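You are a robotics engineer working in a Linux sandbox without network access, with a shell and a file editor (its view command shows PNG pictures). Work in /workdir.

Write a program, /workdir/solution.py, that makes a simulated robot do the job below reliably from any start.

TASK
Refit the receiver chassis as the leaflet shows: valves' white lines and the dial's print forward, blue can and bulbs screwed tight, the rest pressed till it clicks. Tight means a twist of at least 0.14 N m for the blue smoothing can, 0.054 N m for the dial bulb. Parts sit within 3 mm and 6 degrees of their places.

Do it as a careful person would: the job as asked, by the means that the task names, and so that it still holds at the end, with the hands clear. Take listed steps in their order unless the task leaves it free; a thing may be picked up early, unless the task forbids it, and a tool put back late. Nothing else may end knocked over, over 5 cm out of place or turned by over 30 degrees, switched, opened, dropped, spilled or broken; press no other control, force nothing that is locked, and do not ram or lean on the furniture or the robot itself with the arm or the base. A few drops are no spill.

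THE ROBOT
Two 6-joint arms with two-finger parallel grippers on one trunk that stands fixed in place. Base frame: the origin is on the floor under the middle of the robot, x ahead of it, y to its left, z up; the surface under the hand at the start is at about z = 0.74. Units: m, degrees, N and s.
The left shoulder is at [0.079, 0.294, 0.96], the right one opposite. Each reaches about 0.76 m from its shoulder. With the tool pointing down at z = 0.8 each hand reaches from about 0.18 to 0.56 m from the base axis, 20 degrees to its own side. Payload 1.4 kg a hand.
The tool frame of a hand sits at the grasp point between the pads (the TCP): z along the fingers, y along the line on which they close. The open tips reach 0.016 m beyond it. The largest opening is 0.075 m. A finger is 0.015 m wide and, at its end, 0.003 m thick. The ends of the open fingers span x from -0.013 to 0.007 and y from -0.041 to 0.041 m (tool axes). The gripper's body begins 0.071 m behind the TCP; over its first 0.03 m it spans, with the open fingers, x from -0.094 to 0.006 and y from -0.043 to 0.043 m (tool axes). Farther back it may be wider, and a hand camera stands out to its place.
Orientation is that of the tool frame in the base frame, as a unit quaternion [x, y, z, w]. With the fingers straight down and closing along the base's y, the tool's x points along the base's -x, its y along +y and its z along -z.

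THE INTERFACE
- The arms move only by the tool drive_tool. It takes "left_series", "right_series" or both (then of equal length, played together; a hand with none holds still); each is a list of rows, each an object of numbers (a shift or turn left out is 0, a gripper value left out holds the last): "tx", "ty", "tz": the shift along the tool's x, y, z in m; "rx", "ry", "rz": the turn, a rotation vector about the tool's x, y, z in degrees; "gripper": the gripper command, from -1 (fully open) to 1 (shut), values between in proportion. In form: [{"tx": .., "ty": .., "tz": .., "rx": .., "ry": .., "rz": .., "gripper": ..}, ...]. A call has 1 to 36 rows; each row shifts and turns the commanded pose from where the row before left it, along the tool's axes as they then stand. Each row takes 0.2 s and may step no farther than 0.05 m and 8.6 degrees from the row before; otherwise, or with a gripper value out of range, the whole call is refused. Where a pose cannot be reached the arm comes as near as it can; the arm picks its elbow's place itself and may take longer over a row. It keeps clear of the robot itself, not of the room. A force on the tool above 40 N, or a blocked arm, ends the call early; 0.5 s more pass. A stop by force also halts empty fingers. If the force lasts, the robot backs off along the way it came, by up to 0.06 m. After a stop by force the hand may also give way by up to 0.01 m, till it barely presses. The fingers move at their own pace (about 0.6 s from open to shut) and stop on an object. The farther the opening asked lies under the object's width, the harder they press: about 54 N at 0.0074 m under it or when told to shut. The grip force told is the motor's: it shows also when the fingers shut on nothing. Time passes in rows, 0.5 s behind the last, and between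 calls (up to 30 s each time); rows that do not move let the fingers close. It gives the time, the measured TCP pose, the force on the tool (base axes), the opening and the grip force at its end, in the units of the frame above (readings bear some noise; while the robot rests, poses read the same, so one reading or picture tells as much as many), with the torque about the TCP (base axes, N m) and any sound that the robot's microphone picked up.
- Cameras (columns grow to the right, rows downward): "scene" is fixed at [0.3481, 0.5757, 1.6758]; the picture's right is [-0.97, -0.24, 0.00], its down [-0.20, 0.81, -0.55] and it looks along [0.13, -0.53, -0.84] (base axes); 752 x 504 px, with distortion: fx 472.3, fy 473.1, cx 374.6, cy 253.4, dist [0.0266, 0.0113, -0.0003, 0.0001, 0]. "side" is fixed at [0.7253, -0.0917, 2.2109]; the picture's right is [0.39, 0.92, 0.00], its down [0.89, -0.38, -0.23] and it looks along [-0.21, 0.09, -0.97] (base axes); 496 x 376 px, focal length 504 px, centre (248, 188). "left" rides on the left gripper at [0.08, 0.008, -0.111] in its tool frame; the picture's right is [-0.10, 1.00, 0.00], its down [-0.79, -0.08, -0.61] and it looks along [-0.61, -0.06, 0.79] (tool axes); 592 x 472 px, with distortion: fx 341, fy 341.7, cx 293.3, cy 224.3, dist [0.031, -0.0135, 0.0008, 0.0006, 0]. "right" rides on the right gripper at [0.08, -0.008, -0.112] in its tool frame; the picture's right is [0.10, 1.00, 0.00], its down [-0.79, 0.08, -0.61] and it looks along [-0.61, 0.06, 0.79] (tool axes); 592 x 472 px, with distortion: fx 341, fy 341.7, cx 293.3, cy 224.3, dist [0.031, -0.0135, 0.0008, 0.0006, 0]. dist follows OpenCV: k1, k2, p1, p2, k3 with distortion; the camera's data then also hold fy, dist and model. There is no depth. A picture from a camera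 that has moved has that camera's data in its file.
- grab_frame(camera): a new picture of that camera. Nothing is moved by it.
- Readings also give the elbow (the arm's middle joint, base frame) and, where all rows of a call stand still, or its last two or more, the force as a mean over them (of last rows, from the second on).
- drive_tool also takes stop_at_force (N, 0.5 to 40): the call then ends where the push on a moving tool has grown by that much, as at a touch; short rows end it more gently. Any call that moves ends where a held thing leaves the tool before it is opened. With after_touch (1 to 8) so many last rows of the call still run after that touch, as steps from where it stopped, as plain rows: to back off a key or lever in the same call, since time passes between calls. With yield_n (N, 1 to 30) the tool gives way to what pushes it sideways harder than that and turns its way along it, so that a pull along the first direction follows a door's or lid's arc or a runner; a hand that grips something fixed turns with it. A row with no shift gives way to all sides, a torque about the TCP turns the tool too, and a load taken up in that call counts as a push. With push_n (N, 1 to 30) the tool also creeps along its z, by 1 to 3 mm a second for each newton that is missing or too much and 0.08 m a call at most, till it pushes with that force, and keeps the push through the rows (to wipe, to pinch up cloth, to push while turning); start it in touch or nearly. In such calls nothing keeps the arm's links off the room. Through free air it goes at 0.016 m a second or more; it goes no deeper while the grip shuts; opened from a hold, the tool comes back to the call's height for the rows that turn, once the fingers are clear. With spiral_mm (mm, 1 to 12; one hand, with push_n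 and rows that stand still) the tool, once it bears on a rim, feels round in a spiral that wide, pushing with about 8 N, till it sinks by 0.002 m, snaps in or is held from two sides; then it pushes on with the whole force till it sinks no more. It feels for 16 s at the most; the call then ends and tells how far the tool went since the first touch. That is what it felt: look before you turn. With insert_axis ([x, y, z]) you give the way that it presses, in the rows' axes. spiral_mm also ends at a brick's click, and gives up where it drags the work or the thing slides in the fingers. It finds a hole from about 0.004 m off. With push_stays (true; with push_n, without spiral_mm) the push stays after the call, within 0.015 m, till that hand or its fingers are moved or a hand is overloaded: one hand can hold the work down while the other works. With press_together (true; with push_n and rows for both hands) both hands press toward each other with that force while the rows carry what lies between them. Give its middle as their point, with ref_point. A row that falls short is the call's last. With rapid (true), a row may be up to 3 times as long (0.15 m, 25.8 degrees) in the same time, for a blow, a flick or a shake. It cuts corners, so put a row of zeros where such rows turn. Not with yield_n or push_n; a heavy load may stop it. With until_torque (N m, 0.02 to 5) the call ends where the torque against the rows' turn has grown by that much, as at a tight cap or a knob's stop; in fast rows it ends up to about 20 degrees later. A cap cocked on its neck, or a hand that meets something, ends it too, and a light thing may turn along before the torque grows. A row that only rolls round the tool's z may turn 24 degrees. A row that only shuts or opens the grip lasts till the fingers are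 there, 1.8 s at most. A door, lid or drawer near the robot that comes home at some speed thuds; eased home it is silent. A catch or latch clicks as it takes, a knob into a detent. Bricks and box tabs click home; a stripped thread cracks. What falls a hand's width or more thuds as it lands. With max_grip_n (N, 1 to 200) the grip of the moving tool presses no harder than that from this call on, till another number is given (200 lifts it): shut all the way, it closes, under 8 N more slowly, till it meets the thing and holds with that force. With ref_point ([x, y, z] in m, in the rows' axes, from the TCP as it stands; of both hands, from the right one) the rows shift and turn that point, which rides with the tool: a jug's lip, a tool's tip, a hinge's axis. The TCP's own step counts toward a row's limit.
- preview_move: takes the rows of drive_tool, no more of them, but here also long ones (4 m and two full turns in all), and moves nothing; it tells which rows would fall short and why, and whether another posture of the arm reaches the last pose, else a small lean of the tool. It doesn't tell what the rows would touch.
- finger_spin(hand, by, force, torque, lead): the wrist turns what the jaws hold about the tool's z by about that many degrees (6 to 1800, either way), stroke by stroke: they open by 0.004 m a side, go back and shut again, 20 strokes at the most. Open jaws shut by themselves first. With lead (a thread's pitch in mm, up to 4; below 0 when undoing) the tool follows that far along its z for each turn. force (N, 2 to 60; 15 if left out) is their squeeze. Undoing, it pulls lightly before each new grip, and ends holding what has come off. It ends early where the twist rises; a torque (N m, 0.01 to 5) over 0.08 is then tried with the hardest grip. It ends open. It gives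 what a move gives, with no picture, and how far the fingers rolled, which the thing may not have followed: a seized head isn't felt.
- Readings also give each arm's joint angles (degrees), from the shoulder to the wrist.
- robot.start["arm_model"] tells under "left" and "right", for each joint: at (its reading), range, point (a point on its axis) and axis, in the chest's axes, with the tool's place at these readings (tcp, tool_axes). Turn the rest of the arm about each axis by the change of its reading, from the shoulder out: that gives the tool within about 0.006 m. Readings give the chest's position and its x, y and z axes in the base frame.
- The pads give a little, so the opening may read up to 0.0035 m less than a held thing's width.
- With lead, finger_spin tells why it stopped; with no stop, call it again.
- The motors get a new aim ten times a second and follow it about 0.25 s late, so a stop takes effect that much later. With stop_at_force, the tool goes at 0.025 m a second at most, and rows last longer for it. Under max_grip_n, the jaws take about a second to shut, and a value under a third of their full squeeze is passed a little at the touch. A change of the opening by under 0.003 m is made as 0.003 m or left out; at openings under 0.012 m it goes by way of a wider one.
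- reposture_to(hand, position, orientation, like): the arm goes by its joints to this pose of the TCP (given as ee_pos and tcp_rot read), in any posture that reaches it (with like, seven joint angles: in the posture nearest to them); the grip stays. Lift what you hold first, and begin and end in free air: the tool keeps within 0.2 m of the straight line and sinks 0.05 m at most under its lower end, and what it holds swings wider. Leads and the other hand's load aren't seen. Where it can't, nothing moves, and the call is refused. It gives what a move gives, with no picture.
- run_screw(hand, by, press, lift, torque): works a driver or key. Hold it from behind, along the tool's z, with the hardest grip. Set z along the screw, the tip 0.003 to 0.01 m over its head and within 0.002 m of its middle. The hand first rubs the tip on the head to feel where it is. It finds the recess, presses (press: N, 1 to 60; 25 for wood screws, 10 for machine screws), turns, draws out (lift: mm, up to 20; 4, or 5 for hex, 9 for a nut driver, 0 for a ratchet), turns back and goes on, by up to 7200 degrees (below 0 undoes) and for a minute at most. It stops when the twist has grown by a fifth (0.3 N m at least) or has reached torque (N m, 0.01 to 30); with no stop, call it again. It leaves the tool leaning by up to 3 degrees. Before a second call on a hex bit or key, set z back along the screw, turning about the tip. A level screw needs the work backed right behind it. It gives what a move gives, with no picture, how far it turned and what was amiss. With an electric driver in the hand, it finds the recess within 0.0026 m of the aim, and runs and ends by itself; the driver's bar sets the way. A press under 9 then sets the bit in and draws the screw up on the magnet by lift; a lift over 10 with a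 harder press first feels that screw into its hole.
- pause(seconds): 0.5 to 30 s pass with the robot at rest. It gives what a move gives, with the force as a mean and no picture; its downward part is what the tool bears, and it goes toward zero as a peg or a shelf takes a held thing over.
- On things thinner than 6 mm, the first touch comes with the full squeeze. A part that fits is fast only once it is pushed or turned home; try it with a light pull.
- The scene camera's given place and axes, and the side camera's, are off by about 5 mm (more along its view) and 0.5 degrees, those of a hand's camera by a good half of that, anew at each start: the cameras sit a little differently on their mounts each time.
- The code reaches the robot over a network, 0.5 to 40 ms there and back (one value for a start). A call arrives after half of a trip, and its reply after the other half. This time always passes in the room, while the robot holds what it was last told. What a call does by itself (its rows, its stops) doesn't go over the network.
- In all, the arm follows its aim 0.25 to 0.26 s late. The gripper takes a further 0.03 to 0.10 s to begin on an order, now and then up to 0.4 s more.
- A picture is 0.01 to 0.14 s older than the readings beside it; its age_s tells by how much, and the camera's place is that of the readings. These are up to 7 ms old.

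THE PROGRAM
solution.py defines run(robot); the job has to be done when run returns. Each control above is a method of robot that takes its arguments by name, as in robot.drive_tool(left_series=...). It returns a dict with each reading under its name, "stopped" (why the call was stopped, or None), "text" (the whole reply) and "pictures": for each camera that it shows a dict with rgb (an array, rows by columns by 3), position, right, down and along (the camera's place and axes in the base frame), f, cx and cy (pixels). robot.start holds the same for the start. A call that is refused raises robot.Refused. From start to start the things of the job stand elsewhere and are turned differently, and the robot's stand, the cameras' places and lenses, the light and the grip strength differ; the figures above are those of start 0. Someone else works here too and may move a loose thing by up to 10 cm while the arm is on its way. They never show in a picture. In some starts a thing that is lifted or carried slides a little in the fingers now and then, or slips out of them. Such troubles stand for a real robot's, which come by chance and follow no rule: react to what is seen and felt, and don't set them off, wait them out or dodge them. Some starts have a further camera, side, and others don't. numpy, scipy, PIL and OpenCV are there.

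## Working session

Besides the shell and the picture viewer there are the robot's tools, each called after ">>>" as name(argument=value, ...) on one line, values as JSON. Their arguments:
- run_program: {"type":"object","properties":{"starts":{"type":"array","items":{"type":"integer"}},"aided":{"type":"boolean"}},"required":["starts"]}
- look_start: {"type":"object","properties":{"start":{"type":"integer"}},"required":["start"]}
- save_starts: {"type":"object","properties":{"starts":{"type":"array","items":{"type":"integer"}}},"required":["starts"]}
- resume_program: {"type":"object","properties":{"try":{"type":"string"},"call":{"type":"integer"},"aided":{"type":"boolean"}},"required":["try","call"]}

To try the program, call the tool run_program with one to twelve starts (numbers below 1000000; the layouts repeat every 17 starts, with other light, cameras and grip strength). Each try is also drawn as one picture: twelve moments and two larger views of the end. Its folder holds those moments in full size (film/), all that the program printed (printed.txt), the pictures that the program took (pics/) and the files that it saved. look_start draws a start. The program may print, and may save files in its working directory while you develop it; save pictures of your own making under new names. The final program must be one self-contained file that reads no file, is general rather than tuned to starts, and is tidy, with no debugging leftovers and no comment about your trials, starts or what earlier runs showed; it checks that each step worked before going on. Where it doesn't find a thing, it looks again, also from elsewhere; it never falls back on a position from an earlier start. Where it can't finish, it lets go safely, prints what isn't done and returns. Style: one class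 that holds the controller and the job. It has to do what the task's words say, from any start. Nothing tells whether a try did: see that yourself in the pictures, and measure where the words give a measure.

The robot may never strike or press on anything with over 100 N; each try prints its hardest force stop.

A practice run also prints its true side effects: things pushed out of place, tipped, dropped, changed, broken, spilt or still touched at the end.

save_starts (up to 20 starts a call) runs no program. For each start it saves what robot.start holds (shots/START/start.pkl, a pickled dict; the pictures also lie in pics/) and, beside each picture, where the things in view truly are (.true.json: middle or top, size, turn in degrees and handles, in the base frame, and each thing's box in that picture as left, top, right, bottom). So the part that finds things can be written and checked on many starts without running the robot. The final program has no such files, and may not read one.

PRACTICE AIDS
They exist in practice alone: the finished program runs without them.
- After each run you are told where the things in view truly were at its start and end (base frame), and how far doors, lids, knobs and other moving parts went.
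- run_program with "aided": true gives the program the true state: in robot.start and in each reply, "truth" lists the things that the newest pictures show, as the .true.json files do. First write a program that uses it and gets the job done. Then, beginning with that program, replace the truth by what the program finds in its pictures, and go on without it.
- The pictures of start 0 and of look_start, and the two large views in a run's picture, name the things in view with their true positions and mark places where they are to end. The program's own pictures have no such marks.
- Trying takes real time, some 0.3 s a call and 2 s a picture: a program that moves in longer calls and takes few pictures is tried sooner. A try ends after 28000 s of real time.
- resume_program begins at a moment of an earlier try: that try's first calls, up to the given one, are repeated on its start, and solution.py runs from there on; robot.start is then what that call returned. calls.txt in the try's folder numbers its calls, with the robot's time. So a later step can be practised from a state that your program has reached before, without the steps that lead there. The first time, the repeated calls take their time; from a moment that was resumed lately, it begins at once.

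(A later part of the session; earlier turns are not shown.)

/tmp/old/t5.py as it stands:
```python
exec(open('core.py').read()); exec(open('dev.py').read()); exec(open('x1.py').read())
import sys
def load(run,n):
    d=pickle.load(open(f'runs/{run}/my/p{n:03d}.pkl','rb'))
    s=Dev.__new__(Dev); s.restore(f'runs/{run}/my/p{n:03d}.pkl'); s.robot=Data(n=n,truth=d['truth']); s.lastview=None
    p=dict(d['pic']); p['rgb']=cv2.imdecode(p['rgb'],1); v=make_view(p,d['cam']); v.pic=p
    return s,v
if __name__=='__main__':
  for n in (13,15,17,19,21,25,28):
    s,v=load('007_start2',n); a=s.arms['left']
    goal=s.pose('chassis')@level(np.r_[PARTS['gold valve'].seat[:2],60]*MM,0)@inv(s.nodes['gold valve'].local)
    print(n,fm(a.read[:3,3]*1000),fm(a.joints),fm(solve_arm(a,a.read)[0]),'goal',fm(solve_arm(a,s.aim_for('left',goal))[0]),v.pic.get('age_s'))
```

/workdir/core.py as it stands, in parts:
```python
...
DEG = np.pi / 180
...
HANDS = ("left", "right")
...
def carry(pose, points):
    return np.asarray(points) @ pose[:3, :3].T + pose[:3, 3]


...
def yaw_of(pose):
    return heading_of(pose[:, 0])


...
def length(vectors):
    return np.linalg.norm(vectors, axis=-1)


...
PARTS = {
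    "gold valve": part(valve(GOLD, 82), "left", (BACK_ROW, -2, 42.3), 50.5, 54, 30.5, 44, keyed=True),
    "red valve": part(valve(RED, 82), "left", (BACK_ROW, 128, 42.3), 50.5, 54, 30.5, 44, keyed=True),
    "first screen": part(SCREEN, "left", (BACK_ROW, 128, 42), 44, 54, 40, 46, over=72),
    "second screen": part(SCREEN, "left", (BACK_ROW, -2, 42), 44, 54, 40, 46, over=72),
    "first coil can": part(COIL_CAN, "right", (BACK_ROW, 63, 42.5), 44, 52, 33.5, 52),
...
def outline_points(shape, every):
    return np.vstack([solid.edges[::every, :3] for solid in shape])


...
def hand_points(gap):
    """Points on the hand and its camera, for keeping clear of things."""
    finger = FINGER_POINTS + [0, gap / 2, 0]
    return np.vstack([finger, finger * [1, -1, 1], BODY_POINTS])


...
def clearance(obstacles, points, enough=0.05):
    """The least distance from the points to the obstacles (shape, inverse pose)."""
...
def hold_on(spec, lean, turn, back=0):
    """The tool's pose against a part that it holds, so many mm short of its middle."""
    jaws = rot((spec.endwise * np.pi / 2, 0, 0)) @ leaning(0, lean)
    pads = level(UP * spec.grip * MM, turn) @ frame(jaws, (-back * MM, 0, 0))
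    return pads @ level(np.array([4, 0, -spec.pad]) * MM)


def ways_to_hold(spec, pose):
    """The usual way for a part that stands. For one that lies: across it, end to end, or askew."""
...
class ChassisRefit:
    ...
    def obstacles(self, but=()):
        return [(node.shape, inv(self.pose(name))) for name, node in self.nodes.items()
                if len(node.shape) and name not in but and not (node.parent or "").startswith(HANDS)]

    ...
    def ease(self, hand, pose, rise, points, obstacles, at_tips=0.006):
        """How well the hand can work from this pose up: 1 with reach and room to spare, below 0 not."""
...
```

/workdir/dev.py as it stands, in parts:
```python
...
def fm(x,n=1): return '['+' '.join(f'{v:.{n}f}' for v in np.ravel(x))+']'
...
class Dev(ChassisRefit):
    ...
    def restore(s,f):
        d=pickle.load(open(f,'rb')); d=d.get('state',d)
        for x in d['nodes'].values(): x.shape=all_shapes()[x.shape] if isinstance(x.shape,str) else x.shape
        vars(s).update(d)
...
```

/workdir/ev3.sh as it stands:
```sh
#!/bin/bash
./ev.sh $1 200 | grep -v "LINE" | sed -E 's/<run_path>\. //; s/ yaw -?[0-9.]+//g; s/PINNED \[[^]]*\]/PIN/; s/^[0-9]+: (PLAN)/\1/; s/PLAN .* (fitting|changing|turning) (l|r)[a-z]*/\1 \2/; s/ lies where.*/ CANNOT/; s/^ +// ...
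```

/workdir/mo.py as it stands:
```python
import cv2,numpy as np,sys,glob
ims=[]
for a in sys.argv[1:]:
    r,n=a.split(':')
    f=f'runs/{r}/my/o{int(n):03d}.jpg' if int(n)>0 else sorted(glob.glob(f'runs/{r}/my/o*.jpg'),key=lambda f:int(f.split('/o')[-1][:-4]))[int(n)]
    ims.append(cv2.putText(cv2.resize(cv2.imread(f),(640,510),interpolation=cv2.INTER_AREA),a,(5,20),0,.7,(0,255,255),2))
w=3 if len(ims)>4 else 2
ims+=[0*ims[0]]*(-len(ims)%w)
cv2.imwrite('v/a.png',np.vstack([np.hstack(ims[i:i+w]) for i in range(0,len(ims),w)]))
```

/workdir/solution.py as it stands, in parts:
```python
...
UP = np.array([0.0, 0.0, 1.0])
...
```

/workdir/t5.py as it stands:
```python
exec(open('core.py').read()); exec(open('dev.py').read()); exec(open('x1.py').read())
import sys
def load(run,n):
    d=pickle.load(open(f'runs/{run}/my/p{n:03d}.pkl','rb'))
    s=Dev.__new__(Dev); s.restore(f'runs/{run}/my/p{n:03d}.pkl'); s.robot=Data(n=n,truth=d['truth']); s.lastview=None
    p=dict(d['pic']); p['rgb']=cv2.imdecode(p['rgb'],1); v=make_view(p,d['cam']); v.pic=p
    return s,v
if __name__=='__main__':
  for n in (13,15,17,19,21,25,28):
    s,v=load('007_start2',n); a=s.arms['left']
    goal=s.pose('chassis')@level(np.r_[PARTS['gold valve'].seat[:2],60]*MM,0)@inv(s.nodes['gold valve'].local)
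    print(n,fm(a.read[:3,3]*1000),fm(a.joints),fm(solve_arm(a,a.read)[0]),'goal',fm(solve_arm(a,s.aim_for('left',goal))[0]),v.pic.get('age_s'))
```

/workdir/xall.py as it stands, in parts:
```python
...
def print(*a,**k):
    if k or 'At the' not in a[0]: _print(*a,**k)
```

>>> run_program(starts=[104,106,103,105,107,109,111,133], aided=true)

```text
start 104: the program ran to its end; ended at 1052 s after 445 calls; force stops 0; side effects: none; picture: runs/051_start104/film.png
truly, at the start (base frame, m): receiver chassis middle [0.528, -0.003, 0.784], turned -87.0 degrees; black dial glass middle [0.461, -0.401, 0.774], turned -154.0 degrees; red valve middle [0.543, 0.222, 0.787], turned -64.0 degrees; gold valve middle [0.479, 0.221, 0.787], turned -124.0 degrees; grey valve middle [0.541, 0.288, 0.783], turned -79.0 degrees; glass valve middle [0.605, 0.289, 0.792], turned -104.0 degrees; black valve middle [0.607, 0.223, 0.789], turned -49.0 degrees; cream tuning drum middle [0.477, 0.287, 0.758], turned -89.0 degrees; copper coil can middle [0.562, -0.226, 0.779], turned -91.0 degrees; silver valve screen middle [0.453, 0.362, 0.771], turned -93.0 degrees; copper coil can middle [0.561, -0.292, 0.779], turned -91.0 degrees; silver valve screen middle [0.703, 0.371, 0.771], turned -78.0 degrees; blue smoothing can middle [0.497, -0.291, 0.781], turned -91.0 degrees; green voltage plug middle [0.498, -0.225, 0.758], turned -91.0 degrees; dial bulb middle [0.434, -0.223, 0.761], turned -91.0 degrees; dial bulb middle [0.433, -0.289, 0.761], turned -91.0 degrees
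truly, at the end (base frame, m): receiver chassis middle [0.528, -0.003, 0.784], turned -87.0 degrees; black dial glass middle [0.461, -0.401, 0.774], turned -154.0 degrees; red valve middle [0.59, 0.128, 0.823], turned -87.0 degrees; gold valve middle [0.596, -0.002, 0.823], turned -88.0 degrees; grey valve middle [0.54, 0.288, 0.783], turned -79.0 degrees; glass valve middle [0.528, -0.005, 0.828], turned -86.0 degrees; black valve middle [0.53, -0.069, 0.825], turned -87.0 degrees; cream tuning drum middle [0.477, 0.287, 0.758], turned -89.0 degrees; copper coil can middle [0.562, -0.226, 0.779], turned -91.0 degrees; silver valve screen middle [0.453, 0.362, 0.771], turned -93.0 degrees; copper coil can middle [0.561, -0.292, 0.779], turned -91.0 degrees; silver valve screen middle [0.703, 0.371, 0.771], turned -78.0 degrees; blue smoothing can middle [0.497, -0.291, 0.781], turned -91.0 degrees; green voltage plug middle [0.498, -0.225, 0.758], turned -91.0 degrees; dial bulb middle [0.434, -0.223, 0.761], turned -91.0 degrees; dial bulb middle [0.433, -0.289, 0.761], turned -91.0 degrees

start 106: the program ran to its end; ended at 1342 s after 465 calls; force stops 1, the hardest at 40 N; side effects: none; picture: runs/051_start106/film.png
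truly, at the start (base frame, m): receiver chassis middle [0.532, 0.009, 0.784], turned -89.0 degrees; black dial glass middle [0.522, -0.401, 0.774], turned -149.0 degrees; red valve middle [0.518, 0.227, 0.787], turned -67.0 degrees; gold valve middle [0.454, 0.228, 0.787], turned -127.0 degrees; grey valve middle [0.52, 0.292, 0.783], turned -82.0 degrees; glass valve middle [0.584, 0.291, 0.792], turned -107.0 degrees; black valve middle [0.582, 0.225, 0.789], turned -52.0 degrees; cream tuning drum middle [0.457, 0.294, 0.758], turned -92.0 degrees; copper coil can middle [0.594, -0.228, 0.779], turned -102.0 degrees; silver valve screen middle [0.495, 0.378, 0.771], turned -117.0 degrees; copper coil can middle [0.58, -0.293, 0.779], turned -102.0 degrees; silver valve screen middle [0.698, 0.261, 0.771], turned -55.0 degrees; blue smoothing can middle [0.518, -0.28, 0.781], turned -102.0 degrees; green voltage plug middle [0.531, -0.215, 0.758], turned -102.0 degrees; dial bulb middle [0.468, -0.202, 0.761], turned -102.0 degrees; dial bulb middle [0.455, -0.267, 0.761], turned -102.0 degrees
truly, at the end (base frame, m): receiver chassis middle [0.532, 0.009, 0.784], turned -89.0 degrees; black dial glass middle [0.522, -0.401, 0.774], turned -149.0 degrees; red valve middle [0.599, 0.138, 0.823], turned -90.0 degrees; gold valve middle [0.6, 0.008, 0.823], turned -90.0 degrees; grey valve middle [0.52, 0.293, 0.783], turned -82.0 degrees; glass valve middle [0.313, 0.051, 0.754], turned 159.0 degrees; black valve middle [0.533, -0.057, 0.825], turned -90.0 degrees; cream tuning drum middle [0.455, 0.296, 0.758], turned -87.0 degrees; copper coil can middle [0.594, -0.228, 0.779], turned -102.0 degrees; silver valve screen middle [0.495, 0.378, 0.771], turned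 -117.0 degrees; copper coil can middle [0.58, -0.293, 0.779], turned -102.0 degrees; silver valve screen middle [0.698, 0.261, 0.771], turned -55.0 degrees; blue smoothing can middle [0.518, -0.28, 0.781], turned -102.0 degrees; green voltage plug middle [0.531, -0.215, 0.758], turned -102.0 degrees; dial bulb middle [0.468, -0.202, 0.761], turned -102.0 degrees; dial bulb middle [0.455, -0.267, 0.761], turned -102.0 degrees
FAILED glass valve

start 103: the program ran to its end; ended at 1024 s after 362 calls; force stops 0; side effects: none; picture: runs/051_start103/film.png
truly, at the start (base frame, m): receiver chassis middle [0.557, -0.007, 0.784], turned -89.0 degrees; black dial glass middle [0.464, -0.386, 0.774], turned 177.0 degrees; red valve middle [0.506, 0.225, 0.787], turned -75.0 degrees; gold valve middle [0.443, 0.236, 0.787], turned -135.0 degrees; grey valve middle [0.517, 0.29, 0.783], turned -90.0 degrees; glass valve middle [0.58, 0.279, 0.792], turned -115.0 degrees; black valve middle [0.569, 0.214, 0.789], turned -60.0 degrees; cream tuning drum middle [0.454, 0.301, 0.758], turned -100.0 degrees; copper coil can middle [0.619, -0.232, 0.779], turned -94.0 degrees; silver valve screen middle [0.448, 0.388, 0.771], turned -89.0 degrees; copper coil can middle [0.615, -0.298, 0.779], turned -94.0 degrees; silver valve screen middle [0.665, 0.339, 0.771], turned -96.0 degrees; blue smoothing can middle [0.551, -0.294, 0.781], turned -94.0 degrees; green voltage plug middle [0.555, -0.228, 0.758], turned -94.0 degrees; dial bulb middle [0.492, -0.224, 0.761], turned -94.0 degrees; dial bulb middle [0.487, -0.29, 0.761], turned -94.0 degrees
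truly, at the end (base frame, m): receiver chassis middle [0.558, -0.007, 0.784], turned -89.0 degrees; black dial glass middle [0.464, -0.386, 0.774], turned 177.0 degrees; red valve middle [0.521, 0.175, 0.755], turned 94.0 degrees; gold valve middle [0.626, -0.009, 0.823], turned -90.0 degrees; grey valve middle [0.517, 0.29, 0.783], turned -90.0 degrees; glass valve middle [0.558, -0.009, 0.828], turned -89.0 degrees; black valve middle [0.558, -0.073, 0.825], turned -89.0 degrees; cream tuning drum middle [0.454, 0.301, 0.758], turned -100.0 degrees; copper coil can middle [0.619, -0.232, 0.779], turned -94.0 degrees; silver valve screen middle [0.448, 0.388, 0.771], turned -89.0 degrees; copper coil can middle [0.615, -0.298, 0.779], turned -94.0 degrees; silver valve screen middle [0.665, 0.339, 0.771], turned -96.0 degrees; blue smoothing can middle [0.551, -0.294, 0.781], turned -94.0 degrees; green voltage plug middle [0.555, -0.228, 0.758], turned -94.0 degrees; dial bulb middle [0.492, -0.224, 0.761], turned -94.0 degrees; dial bulb middle [0.487, -0.29, 0.761], turned -94.0 degrees
FAILED red valve

start 105: the program ran to its end; ended at 782 s after 310 calls; force stops 0; side effects: none; picture: runs/051_start105/film.png
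truly, at the start (base frame, m): receiver chassis middle [0.606, -0.011, 0.784], turned -93.0 degrees; black dial glass middle [0.503, -0.393, 0.774], turned -169.0 degrees; red valve middle [0.507, 0.234, 0.787], turned -70.0 degrees; gold valve middle [0.443, 0.24, 0.787], turned -130.0 degrees; grey valve middle [0.513, 0.3, 0.783], turned -85.0 degrees; glass valve middle [0.577, 0.294, 0.792], turned -110.0 degrees; black valve middle [0.571, 0.228, 0.789], turned -55.0 degrees; cream tuning drum middle [0.449, 0.306, 0.758], turned -95.0 degrees; copper coil can middle [0.58, -0.235, 0.779], turned -90.0 degrees; silver valve screen middle [0.517, 0.415, 0.771], turned -97.0 degrees; copper coil can middle [0.58, -0.301, 0.779], turned -90.0 degrees; silver valve screen middle [0.626, 0.412, 0.771], turned -108.0 degrees; blue smoothing can middle [0.516, -0.301, 0.781], turned -90.0 degrees; green voltage plug middle [0.516, -0.235, 0.758], turned -90.0 degrees; dial bulb middle [0.452, -0.235, 0.761], turned -90.0 degrees; dial bulb middle [0.452, -0.301, 0.761], turned -90.0 degrees
truly, at the end (base frame, m): receiver chassis middle [0.606, -0.011, 0.784], turned -93.0 degrees; black dial glass middle [0.503, -0.393, 0.774], turned -169.0 degrees; red valve middle [0.68, 0.114, 0.823], turned -93.0 degrees; gold valve middle [0.674, -0.015, 0.823], turned -91.0 degrees; grey valve middle [0.512, 0.3, 0.783], turned -85.0 degrees; glass valve middle [0.604, -0.012, 0.828], turned -92.0 degrees; black valve middle [0.602, -0.076, 0.825], turned -92.0 degrees; cream tuning drum middle [0.448, 0.306, 0.758], turned -95.0 degrees; copper coil can middle [0.58, -0.235, 0.779], turned -90.0 degrees; silver valve screen middle [0.517, 0.415, 0.771], turned -97.0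 degrees; copper coil can middle [0.58, -0.301, 0.779], turned -90.0 degrees; silver valve screen middle [0.626, 0.412, 0.771], turned -108.0 degrees; blue smoothing can middle [0.516, -0.301, 0.781], turned -90.0 degrees; green voltage plug middle [0.516, -0.235, 0.758], turned -90.0 degrees; dial bulb middle [0.452, -0.235, 0.761], turned -90.0 degrees; dial bulb middle [0.452, -0.301, 0.761], turned -90.0 degrees

start 107: the program ran to its end; ended at 1506 s after 469 calls; force stops 0; side effects: none; picture: runs/051_start107/film.png
truly, at the start (base frame, m): receiver chassis middle [0.525, -0.005, 0.784], turned -90.0 degrees; black dial glass middle [0.596, -0.381, 0.774], turned -158.0 degrees; red valve middle [0.512, 0.223, 0.787], turned -69.0 degrees; gold valve middle [0.448, 0.227, 0.787], turned -129.0 degrees; grey valve middle [0.517, 0.288, 0.783], turned -84.0 degrees; glass valve middle [0.58, 0.284, 0.792], turned -109.0 degrees; black valve middle [0.576, 0.218, 0.789], turned -54.0 degrees; cream tuning drum middle [0.453, 0.293, 0.758], turned -94.0 degrees; copper coil can middle [0.59, -0.232, 0.779], turned -95.0 degrees; silver valve screen middle [0.487, 0.378, 0.771], turned -105.0 degrees; copper coil can middle [0.584, -0.297, 0.779], turned -95.0 degrees; silver valve screen middle [0.616, 0.411, 0.771], turned -118.0 degrees; blue smoothing can middle [0.52, -0.292, 0.781], turned -95.0 degrees; green voltage plug middle [0.526, -0.226, 0.758], turned -95.0 degrees; dial bulb middle [0.462, -0.221, 0.761], turned -95.0 degrees; dial bulb middle [0.457, -0.287, 0.761], turned -95.0 degrees
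truly, at the end (base frame, m): receiver chassis middle [0.526, -0.005, 0.784], turned -90.0 degrees; black dial glass middle [0.596, -0.381, 0.774], turned -158.0 degrees; red valve middle [0.594, 0.123, 0.823], turned -89.0 degrees; gold valve middle [0.477, 0.175, 0.755], turned 93.0 degrees; grey valve middle [0.516, 0.288, 0.783], turned -84.0 degrees; glass valve middle [0.336, 0.045, 0.754], turned 164.0 degrees; black valve middle [0.526, -0.071, 0.825], turned -89.0 degrees; cream tuning drum middle [0.452, 0.293, 0.758], turned -94.0 degrees; copper coil can middle [0.59, -0.232, 0.779], turned -95.0 degrees; silver valve screen middle [0.487, 0.378, 0.771], turned -105.0 degrees; copper coil can middle [0.584, -0.297, 0.779], turned -95.0 degrees; silver valve screen middle [0.616, 0.411, 0.771], turned -118.0 degrees; blue smoothing can middle [0.52, -0.292, 0.781], turned -95.0 degrees; green voltage plug middle [0.526, -0.226, 0.758], turned -95.0 degrees; dial bulb middle [0.462, -0.221, 0.761], turned -95.0 degrees; dial bulb middle [0.457, -0.287, 0.761], turned -95.0 degrees
FAILED gold valve

start 109: the program ran to its end; ended at 1621 s after 569 calls; force stops 1, the hardest at 40 N; side effects: none; picture: runs/051_start109/film.png
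truly, at the start (base frame, m): receiver chassis middle [0.528, -0.01, 0.784], turned -90.0 degrees; black dial glass middle [0.642, -0.4, 0.774], turned -145.0 degrees; red valve middle [0.535, 0.202, 0.787], turned -69.0 degrees; gold valve middle [0.472, 0.207, 0.787], turned -129.0 degrees; grey valve middle [0.54, 0.268, 0.783], turned -84.0 degrees; glass valve middle [0.604, 0.263, 0.792], turned -109.0 degrees; black valve middle [0.599, 0.197, 0.789], turned -54.0 degrees; cream tuning drum middle [0.477, 0.273, 0.758], turned -94.0 degrees; copper coil can middle [0.602, -0.23, 0.779], turned -90.0 degrees; silver valve screen middle [0.457, 0.371, 0.771], turned -103.0 degrees; copper coil can middle [0.602, -0.296, 0.779], turned -90.0 degrees; silver valve screen middle [0.533, 0.358, 0.771], turned -77.0 degrees; blue smoothing can middle [0.538, -0.296, 0.781], turned -90.0 degrees; green voltage plug middle [0.538, -0.23, 0.758], turned -90.0 degrees; dial bulb middle [0.474, -0.229, 0.761], turned -90.0 degrees; dial bulb middle [0.474, -0.295, 0.761], turned -90.0 degrees
truly, at the end (base frame, m): receiver chassis middle [0.528, -0.01, 0.784], turned -90.0 degrees; black dial glass middle [0.642, -0.4, 0.774], turned -145.0 degrees; red valve middle [0.597, 0.118, 0.823], turned -90.0 degrees; gold valve middle [0.595, -0.012, 0.823], turned -90.0 degrees; grey valve middle [0.54, 0.268, 0.783], turned -84.0 degrees; glass valve middle [0.528, -0.011, 0.828], turned -90.0 degrees; black valve middle [0.528, -0.076, 0.825], turned -91.0 degrees; cream tuning drum middle [0.476, 0.273, 0.758], turned -94.0 degrees; copper coil can middle [0.602, -0.23, 0.779], turned -90.0 degrees; silver valve screen middle [0.457, 0.371, 0.771], turned -103.0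 degrees; copper coil can middle [0.602, -0.296, 0.779], turned -90.0 degrees; silver valve screen middle [0.533, 0.358, 0.771], turned -77.0 degrees; blue smoothing can middle [0.538, -0.296, 0.781], turned -90.0 degrees; green voltage plug middle [0.538, -0.23, 0.758], turned -90.0 degrees; dial bulb middle [0.474, -0.229, 0.761], turned -90.0 degrees; dial bulb middle [0.474, -0.295, 0.761], turned -90.0 degrees

start 111: the program ran to its end; ended at 917 s after 309 calls; force stops 0; side effects: none; picture: runs/051_start111/film.png
truly, at the start (base frame, m): receiver chassis middle [0.563, 0.0, 0.784], turned -89.0 degrees; black dial glass middle [0.569, -0.406, 0.774], turned -162.0 degrees; red valve middle [0.484, 0.235, 0.787], turned -70.0 degrees; gold valve middle [0.42, 0.241, 0.787], turned -130.0 degrees; grey valve middle [0.49, 0.3, 0.783], turned -85.0 degrees; glass valve middle [0.553, 0.294, 0.792], turned -110.0 degrees; black valve middle [0.547, 0.229, 0.789], turned -55.0 degrees; cream tuning drum middle [0.426, 0.306, 0.758], turned -95.0 degrees; copper coil can middle [0.616, -0.221, 0.779], turned -87.0 degrees; silver valve screen middle [0.429, 0.38, 0.771], turned -69.0 degrees; copper coil can middle [0.62, -0.287, 0.779], turned -87.0 degrees; silver valve screen middle [0.689, 0.247, 0.771], turned -87.0 degrees; blue smoothing can middle [0.556, -0.29, 0.781], turned -87.0 degrees; green voltage plug middle [0.553, -0.224, 0.758], turned -87.0 degrees; dial bulb middle [0.489, -0.227, 0.761], turned -87.0 degrees; dial bulb middle [0.492, -0.293, 0.761], turned -87.0 degrees
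truly, at the end (base frame, m): receiver chassis middle [0.563, 0.0, 0.784], turned -89.0 degrees; black dial glass middle [0.569, -0.406, 0.774], turned -162.0 degrees; red valve middle [0.629, 0.129, 0.823], turned -89.0 degrees; gold valve middle [0.631, -0.001, 0.823], turned -88.0 degrees; grey valve middle [0.489, 0.301, 0.783], turned -86.0 degrees; glass valve middle [0.315, 0.049, 0.755], turned 162.0 degrees; black valve middle [0.564, -0.066, 0.825], turned -89.0 degrees; cream tuning drum middle [0.425, 0.307, 0.758], turned -96.0 degrees; copper coil can middle [0.616, -0.221, 0.779], turned -87.0 degrees; silver valve screen middle [0.429, 0.38, 0.771], turned -69.0 degrees; copper coil can middle [0.62, -0.287, 0.779], turned -87.0 degrees; silver valve screen middle [0.689, 0.247, 0.771], turned -87.0 degrees; blue smoothing can middle [0.556, -0.29, 0.781], turned -87.0 degrees; green voltage plug middle [0.553, -0.224, 0.758], turned -87.0 degrees; dial bulb middle [0.489, -0.227, 0.761], turned -87.0 degrees; dial bulb middle [0.492, -0.293, 0.761], turned -87.0 degrees
FAILED glass valve

start 133: the program ran to its end; ended at 1211 s after 409 calls; force stops 0; side effects: none; picture: runs/051_start133/film.png
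truly, at the start (base frame, m): receiver chassis middle [0.534, 0.003, 0.784], turned -90.0 degrees; black dial glass middle [0.528, -0.386, 0.774], turned -161.0 degrees; red valve middle [0.576, 0.231, 0.787], turned -72.0 degrees; gold valve middle [0.512, 0.239, 0.787], turned -132.0 degrees; grey valve middle [0.584, 0.296, 0.783], turned -87.0 degrees; glass valve middle [0.647, 0.288, 0.792], turned -112.0 degrees; black valve middle [0.639, 0.223, 0.789], turned -57.0 degrees; cream tuning drum middle [0.52, 0.304, 0.758], turned -97.0 degrees; copper coil can middle [0.531, -0.237, 0.779], turned -92.0 degrees; silver valve screen middle [0.422, 0.293, 0.771], turned -71.0 degrees; copper coil can middle [0.529, -0.303, 0.779], turned -92.0 degrees; silver valve screen middle [0.709, 0.397, 0.771], turned -75.0 degrees; blue smoothing can middle [0.465, -0.302, 0.781], turned -92.0 degrees; green voltage plug middle [0.467, -0.236, 0.758], turned -92.0 degrees; dial bulb middle [0.403, -0.234, 0.761], turned -92.0 degrees; dial bulb middle [0.401, -0.3, 0.761], turned -92.0 degrees
truly, at the end (base frame, m): receiver chassis middle [0.534, 0.003, 0.784], turned -90.0 degrees; black dial glass middle [0.528, -0.386, 0.774], turned -161.0 degrees; red valve middle [0.602, 0.131, 0.823], turned -90.0 degrees; gold valve middle [0.602, 0.001, 0.823], turned -90.0 degrees; grey valve middle [0.561, 0.301, 0.776], turned -89.0 degrees; glass valve middle [0.618, 0.294, 0.777], turned -106.0 degrees; black valve middle [0.534, -0.063, 0.825], turned -89.0 degrees; cream tuning drum middle [0.518, 0.304, 0.758], turned -97.0 degrees; copper coil can middle [0.531, -0.237, 0.779], turned -92.0 degrees; silver valve screen middle [0.422, 0.293, 0.771], turned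 -71.0 degrees; copper coil can middle [0.529, -0.303, 0.779], turned -92.0 degrees; silver valve screen middle [0.709, 0.397, 0.771], turned -75.0 degrees; blue smoothing can middle [0.465, -0.302, 0.781], turned -92.0 degrees; green voltage plug middle [0.467, -0.236, 0.758], turned -92.0 degrees; dial bulb middle [0.403, -0.234, 0.761], turned -92.0 degrees; dial bulb middle [0.401, -0.3, 0.761], turned -92.0 degrees
FAILED glass valve
```

```bash
cd /workdir; cp final_046.py solution.py; cat > ev4.sh <<'E'
#!/bin/bash
./ev3.sh $1 | sed -E 's/changing/ch/g; s/fitting/FIT/g; s/ turn / /g; s/ tilt / t/g; s/ valve//g; s/INJECT ([a-z]+) \[[^]]*\]/\1/; s/ \[[0-9 -]*\] t90 to / h/g; s/ \[[0-9 -]*\] t0 to -?0/ UP/g; s/TROUBLE/TR/g; s/is not where it was/GONE/g; s/STOP stops so far[^;]*/STOP40/g'
E
chmod +x ev4.sh; for k in 106 107 109 111 133; do echo "## $k"; ./ev4.sh 051_start$k | grep -E "^[0-9]+: glass|: glass;" | sed -E 's/.*(: glass;)/\1/' | cut -c1-1300; done; cat src/f_find.py | sed -n '/def hunt/,$p'
```

```text
## 106
: glass;374: PIN 0.31 [637 282 764] t110/0;T [632 287 764] t111 ;ch l 140 -30 0.42 h-109;449: PIN 0.17 [560 42 789] t93/-45;T [313 51 754] t92 ;449: TR glass CANNOT;453: TR glass CANNOT;453: TR glass CANNOT;453: TR glass CANNOT;
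## 107
: glass;363: PIN 0.27 [624 277 762] t110/-15;T [632 279 763] t108 ;ch l 130 8 0.83 h-109;434: PIN 0.14 [619 7 789] t90/26;T [336 45 754] t92 ;ch l 140 0 skew -30 sweep 0 0.93 h-109;443: TR glass GONE;458: PIN 0.13 [559 56 784] t90/0;T [336 45 754] t92 ;458: TR glass CANNOT;462: TR glass CANNOT;462: TR glass CANNOT;
## 109
: glass;418: PIN 0.25 [652 256 770] t93/-8;T [660 258 762] t105 ;ch l 130 -30 0.92 h-109;487: PIN 0.15 [550 45 772] t123/-11;494: PIN 0.10 [558 -294 769] t83/180;501: PIN 0.09 [622 108 791] t85/-20;508: PIN 0.06 [766 -26 811] t93/-128;514: PIN 0.09 [563 -303 755] t85/12;521: PIN 0.19 [322 46 755] t90/-108;T [333 46 754] t93 ;ch l 60 0 0.93 UP;FIT l 25 -38 0.99;568: LEFT glass snap;
## 111
: glass;218: PIN 0.27 [616 289 763] t105/-12;T [607 289 762] t106 ;ch l 130 -8 0.52 h-109;287: PIN 0.12 [616 5 782] t93/3;293: PIN 0.12 [609 9 788] t90/20;T [315 49 755] t90 ;293: TR glass CANNOT;297: TR glass CANNOT;297: TR glass CANNOT;297: TR glass CANNOT;
## 133
: glass;366: PIN 0.13 [586 300 779] t80/172;373: PIN 0.13 [569 9 792] t90/12;T [618 294 777] t68 ;ch l 140 0 skew -30 sweep 0 0.26 h-109;378: TR glass GONE;393: PIN 0.13 [573 8 785] t92/8;T [618 294 777] t68 ;393: TR glass CANNOT;397: TR glass CANNOT;397: TR glass CANNOT;397: TR glass CANNOT;
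    def hunting_grounds(self, last):
        """Views, each with the spots to try in it and the likeness that is worth a closer
        look: first around where a part was last, then everywhere."""
        for swing in (0, 60 if last[1] > 0 else -60):
            yield self.gaze(last, swing), self.ground(last, (130, 130), 5), 0.16
        for view in map(self.study, self.overview()):
            for y in sorted((-0.24, 0.34), key=lambda y: abs(y - last[1])):
                yield view, self.ground((0.5, y), (280, 1000 * abs(y) + 30), 7), 0.25
        fields = lattice((200, 400, 0), 200) + (0.54, 0.03, last[2])
        for field in sorted(fields, key=lambda field: length(field - last)):
            yield self.gaze(field), self.ground(field, (130, 130), 6), 0.25

    def sightings(self, shape, last):
        """Points at which a stray part seems to be: plain ones at once, faint ones when all has been seen."""
        poses = [resting(shape, 0.005 * UP, *posture) for posture in POSTURES]
        tried, faint, shoulders = [NOWHERE[:2, 3]], [], [arm.points[0, :2] for arm in self.arms.values()]
        for view, spots, plain in self.hunting_grounds(last):
            spots = spots[cdist(spots[:, :2], shoulders).min(1) < FARTHEST]
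            for _ in range(2):
                spots = spots[cdist(spots[:, :2], tried).min(1) > 0.04]
                if not len(spots):
                    break
                field = np.r_[spots.mean(0)[:2], TABLE_Z]
                guess = likeliest([view], shape, level(field) @ poses, spots - field)[0]
                if guess.worth < plain:
                    faint.append(guess)
                    break
                tried.append(guess.middle[:2])
                yield guess.middle
        for guess in sorted(faint, key=lambda guess: -guess.worth)[:8]:
            if length(guess.middle[:2] - tried).min() > 0.03:
                tried.append(guess.middle[:2])
                yield guess.middle

    def sharpened(self, name, views, pose):
        """Fit a part's edges in several studied views: its pose then, and how well its edges and its looks agree."""
        shape, scores = self.shape_of(name), []
        self.add(name, None, pose, shape)
        for view in views * 2:
            if len(scores) % len(views) == 0:
                self.loosen(name, np.array([3, 3, 5, 4, 4, 0]) / (1 + len(scores)), level(middle_of(shape)))
            self.add("earlier camera", None, inv(view.back), spread=PLAY / 2)
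            fit = self.update(Data(**{**vars(view), "camera": "earlier camera"}), [name], 0.25, spacing=3)
            scores.append(fit.score if fit else 0.2)
        pose = self.pose(name)
        return Data(pose=pose, edges=np.mean(scores[len(views):]),
                    worth=likeliest(views, shape, [pose], lattice((1, 1, 1), 1))[0].worth)

    def hunt(self, name):
        """Find a part that has fallen or been put elsewhere, however it lies and whichever end is which."""
        if "valve" in name:
            self.unread.add(name)
        shape, last = self.shape_of(name), self.pose(name) if self.known(name) else self.seat(name)
        enough = 0.05 + 0.16 * np.mean([solid.trust for solid in shape])
        self.add(name, None, NOWHERE, shape)
        self.hunted.add(name)
        for point in self.sightings(shape, np.r_[last[:2, 3], TABLE_Z + 0.015]):
            views = [self.gaze(point, swing) for swing in (40, -40, 0)]
            guess = pinned_down(views, shape, point)
            others = self.obstacles(but=[other for other in PARTS if "valve" in other and name in SCREENS])
            if guess.worth > enough * (0.7 if clearance(others, [guess.middle]) > 0 else 2):
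                ways = sorted([guess.pose, upended(shape, guess.pose)], key=lambda pose: -pose[:, 2] @ last[:, 2])
                if shape is SCREEN:  # its ends look alike: they are taken to lie as they did
                    ways.pop()
                best = max((self.sharpened(name, views, way) for way in ways), key=lambda fit: fit.edges + fit.worth)
                if guess.worth + best.edges / 3 > enough + 0.12:
                    self.add(name, None, best.pose, shape)
                    self.loosen(name, (2, 2, 2, 2, 2, 0), level(middle_of(shape)))
                    return self.astray.discard(name)
                self.add(name, None, NOWHERE, shape)
        raise Trouble(f"the {name} is nowhere to be seen")

    def seek_in_stand(self, name):
        """Seek the dial glass in its stand's slot again: from flat on the bench it cannot be fitted."""
        self.add(name, "dial stand", level(UP * HOLE_FLOOR * MM), DIAL, (0.6, 10, 0, 0.5, 0.5, 0))
        self.survey(["dial stand"])
        if not self.known(name):
            raise Trouble("the dial stand is nowhere to be seen")
        self.expect(self.look(PARTS[name].hand), name)
        self.astray.discard(name)

    def read_line(self, view, name):
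        """Turn a valve in the belief to where the picture shows its white line."""
        scene = self.scene_for(view)
        pose, node = scene[name][1], self.nodes[name]
        angles = np.arange(-180, 180, 2)
        out = -np.c_[np.cos(angles * DEG), np.sin(angles * DEG), 0 * angles]
        rings = [(13.1, 13), (13.1, 15)] + [(15.4, height) for height in (27, 28.5, 30, 38.5, 40, 41.5)]
        points = carry(pose, np.array([out * radius + UP * height for radius, height in rings]) * MM)
        white = sample(view.image, project(view, points)).min(2)
        ridge = (white - np.maximum(np.roll(white, 6, 1), np.roll(white, -6, 1))) / (white + 20)
        shown = ((out @ unit(inv(pose)[:3, 3] * [1, 1, 0]) > 0.45)
                 & (cast(scene, unit(points[4]))[2] == list(scene).index(name)))
        score = np.where(shown, np.percentile(ridge, 30, axis=0), 0)
        if score.max() < 0.15:
            return
        best = angles[sum(np.roll(score, k) for k in range(-2, 3)).argmax()]
        if name in self.unread or abs(best) > 5:
            self.add(name, node.parent, node.local @ level((0, 0, 0), best), PARTS[name].shape,
                     (1, 1, 0.3, 0.7, 0.7, 4))
            self.unread.discard(name)
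```

```bash
cd /workdir && for k in 103 107 106 109; do echo "## $k"; ./ev4.sh 051_start$k | sed -E 's/[0-9]+: glass;.*//' | cut -c1-900; done; grep -n "draw_back" runs/051_start10[37]/log.txt | head -12
```

```text
## 103
27: gold;42: PIN 0.57 [436 190 761] t112/-98;T [435 187 761] t114 ;ch l 80 15 0.90 h-109;71: PIN 0.63 [319 52 756] t92/-110;T [318 51 754] t93 ;ch l 60 0 0.93 UP;FIT l 45 -38 0.99;117: LEFT gold snap;
128: red;142: PIN 0.61 [520 179 754] t90/6;T [521 175 755] t90 ;ch r -120 -112 skew -15 sweep 0 -0.18 h-44;150: TR fingers do not get to the red;ch r 150 75 skew -15 sweep 0 -0.14 h91;162: TR fingers do not get to the red;ch r 150 75 skew -15 sweep 0 -0.10 h91;174: TR fingers do not get to the red;ch r -120 -112 skew -15 sweep 0 -0.18 h-44;187: TR fingers do not get to the red;FIT l 40 -38 1.00;216: LEFT black snap;


## 107
27: gold;42: PIN 0.65 [456 175 756] t92/8;T [463 174 755] t93 ;ch l 150 82 -0.05 h-109;48: TR fingers do not get to the gold;ch l 140 60 skew -15 sweep 0 0.02 h-109;60: TR fingers do not get to the gold;ch l 140 60 skew -15 sweep 0 0.01 h-109;68: TR gold GONE;82: PIN 0.64 [459 176 756] t93/4;T [465 174 755] t93 ;ch l 150 90 -0.07 h-109;86: STOP40;89: TR left arm was stopped on its way;ch l 150 82 -0.03 h-109;98: STOP40;101: TR left arm was stopped on its way;ch l 150 82 -0.05 h-109;112: TR fingers do not get to the gold;ch l 150 82 -0.05 h-109;124: TR fingers do not get to the gold;FIT l 25 -22 0.99;129: TR red GONE;145: PIN 0.49 [533 248 769] t95/20;T [539 246 770] t93 ;ch l 140 8 0.39 h-109;173: PIN 0.56 [322 50 756] t94/-110;T [331 48 754] t93 ;ch l 60 -8 0.93 UP;FIT l 25 15 0.96;206: INJECT red [323 46 832];228: PIN 0.34 [324 47 781] t0/0;T [332 45 781] t0 ;FIT l 25 15 0.96;249: LEFT
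251: TR black GONE;266: PIN 0.38 [612 213 764] t118/-8;T [618 214 764] t119 ;ch l 140 0 0.89 h-109;296: PIN 0.62 [322 47 754] t94/-108;T [330 46 754] t92 ;ch l 60 8 0.93 UP;FIT l 30 -38 1.00;338: LEFT black snap;

## 106
27: gold;42: PIN 0.75 [484 255 770] t90/14;T [477 259 771] t90 ;ch l 120 15 0.62 h-109;74: PIN 0.73 [321 50 755] t90/-107;T [317 53 755] t90 ;ch l 60 0 0.93 UP;FIT r 45 -22 -0.74;ch l -0 45 0.90 UP;FIT l 40 -30 0.99;139: LEFT gold snap;
141: TR red GONE;157: PIN 0.48 [535 225 789] t16/11;T [529 228 788] t18 ;FIT l 35 -15 0.98;168: red;184: PIN 0.64 [559 237 770] t97/48;T [554 240 770] t95 ;ch l 130 -15 0.92 h-109;214: PIN 0.59 [326 45 756] t92/-110;T [324 47 754] t95 ;ch l 60 8 0.92 UP;FIT l 30 -15 1.00;257: LEFT red snap;
259: TR black GONE;275: PIN 0.45 [633 216 762] t118/-9;T [628 220 763] t116 ;ch l 140 0 0.44 h-109;307: PIN 0.66 [324 49 754] t90/-108;T [321 50 754] t92 ;ch l 60 0 0.93 UP;FIT l 35 -45 0.99;344: STOP heard: snap stops so far: 1, the hardest at 40 N stopped in row 10 (left hand): ;348: LEFT black snapsnap;

## 109
29: gold;44: PIN 0.62 [498 216 771] t94/20;T [505 220 771] t93 ;ch l 130 8 0.92 h-109;72: PIN 0.67 [322 50 756] t93/-109;T [330 53 755] t93 ;ch l 60 0 0.93 UP;FIT l 40 0 0.92;124: LEFT gold snap;
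126: TR red GONE;142: PIN 0.49 [558 221 770] t95/30;T [567 223 770] t93 ;ch l 130 -8 0.75 h-109;172: PIN 0.55 [323 50 754] t93/-108;T [333 51 755] t93 ;ch l 60 0 0.93 UP;FIT l 25 8 0.97;202: red;264: PIN 0.31 [320 51 781] t0/0;T [331 52 781] t0 ;FIT l 25 8 0.97;286: STOP heard: snap stops so far: 1, the hardest at 40 N stopped in row 10 (left hand): ;290: LEFT red snapsnap;
292: TR black GONE;307: PIN 0.31 [637 192 763] t115/0;T [645 192 763] t117 ;ch l 140 8 0.58 h-109;338: PIN 0.20 [443 -28 755] t85/-92;345: PIN 0.61 [325 47 755] t93/-109;T [335 48 754] t95 ;ch l 60 0 0.93 UP;FIT l 35 -30 0.99;391: LEFT black snap;


runs/051_start103/log.txt:142:=== draw_back (call 29)
runs/051_start103/log.txt:380:=== draw_back (call 130)
runs/051_start103/log.txt:419:=== draw_back (call 151)
runs/051_start103/log.txt:445:=== draw_back (call 163)
runs/051_start103/log.txt:470:=== draw_back (call 175)
runs/051_start103/log.txt:494:=== draw_back (call 188)
runs/051_start103/log.txt:594:=== draw_back (call 231)
runs/051_start107/log.txt:115:=== draw_back (call 29)
runs/051_start107/log.txt:159:=== draw_back (call 49)
runs/051_start107/log.txt:189:=== draw_back (call 61)
runs/051_start107/log.txt:209:=== draw_back (call 69)
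runs/051_start107/log.txt:250:=== draw_back (call 89)
```

```bash
cd /workdir && python mo.py 051_start103:141 051_start103:143 051_start107:41 051_start107:43; cat > t53.py <<'E'
from t5 import *
log=lambda *a:0
for f,n in (('051_start103/my/ck151.pkl','red valve'),('051_start107/my/ck49.pkl','gold valve')):
  s=Dev.__new__(Dev); s.restore('runs/'+f)
  pose=s.pose(n); obs=s.obstacles(but=[n]); names=[m for m,x in s.nodes.items() if len(x.shape) and m!=n and not (x.parent or '').startswith(HANDS)]
  print(fm(pose[:3,3]*1000),fm(pose[:3,2],2), yaw_of(s.pose('chassis')), yaw_of(s.pose('valve tray')))
  body=carry(pose,outline_points(PARTS[n].shape,3))
  print([(m,round(clearance([o],body)*1000,1)) for m,o in zip(names,obs) if clearance([o],body)<.03])
  def why(tool,pts):
    tips=length(pts*[1,0,1])<.025; out=[]
    for m,o in zip(names,obs):
        a,b=clearance([o],carry(tool,pts[tips])),clearance([o],carry(tool,pts[~tips]))
        if min(a,b)<.004: out.append(f'{m}:{a*1000:.1f}/{b*1000:.1f}')
    return out
  for opening in (.0355,.031):
    pts=hand_points(opening)
    for grip in (2,6,13):
     for pad in (11,15):
      spec=Data(**{**vars(ways_to_hold(PARTS[n],pose)[0]),'grip':grip,'pad':pad})
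      R=[]
      for lean in range(-150,155,10):
        for turn in spec.turns:
            tool=pose@hold_on(spec,lean,turn)
            if tool[2,2]>-.3: continue
            R.append((s.ease('left',tool,.04,pts,obs,.0025),lean,turn,tool))
      e,lean,turn,tool=max(R,key=lambda r:r[0]); print(opening,grip,pad,'%.2f'%e,lean,turn,'roll %.0f'%(np.arcsin(tool[2,1])/DEG),why(tool,pts))
E
OMP_NUM_THREADS=1 python t53.py
```

```text
[479.9 174.6 755.0] [0.99 0.11 -0.02] 1.3335203195068557 -9.220244753764074
[('bench', np.float64(-0.3)), ('chassis', np.float64(5.5)), ('valve tray', np.float64(0.6)), ('black valve', np.float64(16.7))]
0.0355 2 11 -0.56 70 -52.5 roll -52 ['bench:-0.4/0.4', 'chassis:1.0/14.4', 'valve tray:-6.8/-7.3', 'black valve:50.0/-12.7', 'grey valve:50.0/-10.5', 'glass valve:50.0/-9.3']
0.0355 2 15 0.24 100 -37.5 roll -37 ['bench:1.1/21.7', 'chassis:0.7/20.6', 'valve tray:0.8/6.7', 'black valve:50.0/3.3']
0.0355 6 11 -0.53 70 -45.0 roll -45 ['bench:-0.4/3.0', 'chassis:-0.1/11.2', 'valve tray:-5.5/-6.5', 'black valve:50.0/-9.4', 'grey valve:50.0/-10.3', 'glass valve:50.0/-12.4']
0.0355 6 15 -0.11 100 -37.5 roll -37 ['bench:1.0/21.6', 'chassis:1.0/20.8', 'valve tray:-0.2/6.5', 'black valve:50.0/0.6']
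0.0355 13 11 -0.52 110 -37.5 roll -37 ['bench:-0.5/21.0', 'chassis:-1.2/20.3', 'valve tray:-0.6/5.9', 'grey valve:50.0/2.0']
0.0355 13 15 -0.11 110 -30.0 roll -30 ['bench:2.0/29.1', 'chassis:-0.2/19.3', 'valve tray:0.9/14.0']
0.031 2 11 -0.21 100 -37.5 roll -37 ['bench:-0.5/19.9', 'chassis:0.1/18.0', 'valve tray:-0.4/4.9', 'black valve:50.0/1.2']
0.031 2 15 0.29 110 -30.0 roll -30 ['bench:3.2/30.4', 'chassis:0.8/19.4']
0.031 6 11 -0.10 110 -37.5 roll -37 ['bench:-0.2/22.5', 'chassis:-0.1/20.7', 'valve tray:1.2/7.5', 'grey valve:50.0/1.1']
0.031 6 15 0.43 110 -30.0 roll -30 ['bench:3.2/30.3', 'chassis:1.1/19.6', 'valve tray:3.6/15.3']
0.031 13 11 -0.09 110 -37.5 roll -37 ['bench:-0.2/22.3', 'chassis:0.5/21.2', 'valve tray:1.1/7.3', 'grey valve:50.0/2.0']
0.031 13 15 0.67 110 -30.0 roll -30 ['bench:3.1/30.2', 'chassis:1.7/20.1', 'valve tray:2.3/15.2']
[415.9 169.7 757.3] [0.99 0.12 -0.06] 0.03125290144220408 -4.151957508100102
[('bench', np.float64(-0.4)), ('chassis', np.float64(0.4)), ('valve tray', np.float64(8.1)), ('red valve', np.float64(25.4))]
0.0355 2 11 0.97 140 7.5 roll 7 []
0.0355 2 15 0.97 140 22.5 roll 22 []
0.0355 6 11 0.87 140 -7.5 roll -8 ['chassis:2.3/12.5']
0.0355 6 15 0.97 140 7.5 roll 7 []
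0.0355 13 11 -0.40 -110 -112.5 roll -67 ['bench:-0.3/-0.4', 'chassis:-0.0/5.8']
0.0355 13 15 -0.05 130 -45.0 roll -45 ['bench:0.1/15.4', 'chassis:-0.1/26.8', 'valve tray:0.0/7.5']
0.031 2 11 0.97 140 7.5 roll 7 []
0.031 2 15 0.97 140 30.0 roll 30 ['bench:3.2/18.4']
0.031 6 11 0.97 140 -7.5 roll -8 ['chassis:2.5/12.4']
0.031 6 15 0.97 140 7.5 roll 7 []
0.031 13 11 -0.18 130 -45.0 roll -45 ['bench:-0.4/14.7', 'chassis:-0.4/24.2', 'valve tray:0.6/6.8']
0.031 13 15 0.39 120 -45.0 roll -45 ['bench:1.0/20.5', 'chassis:1.1/26.5', 'valve tray:1.7/8.1']
```

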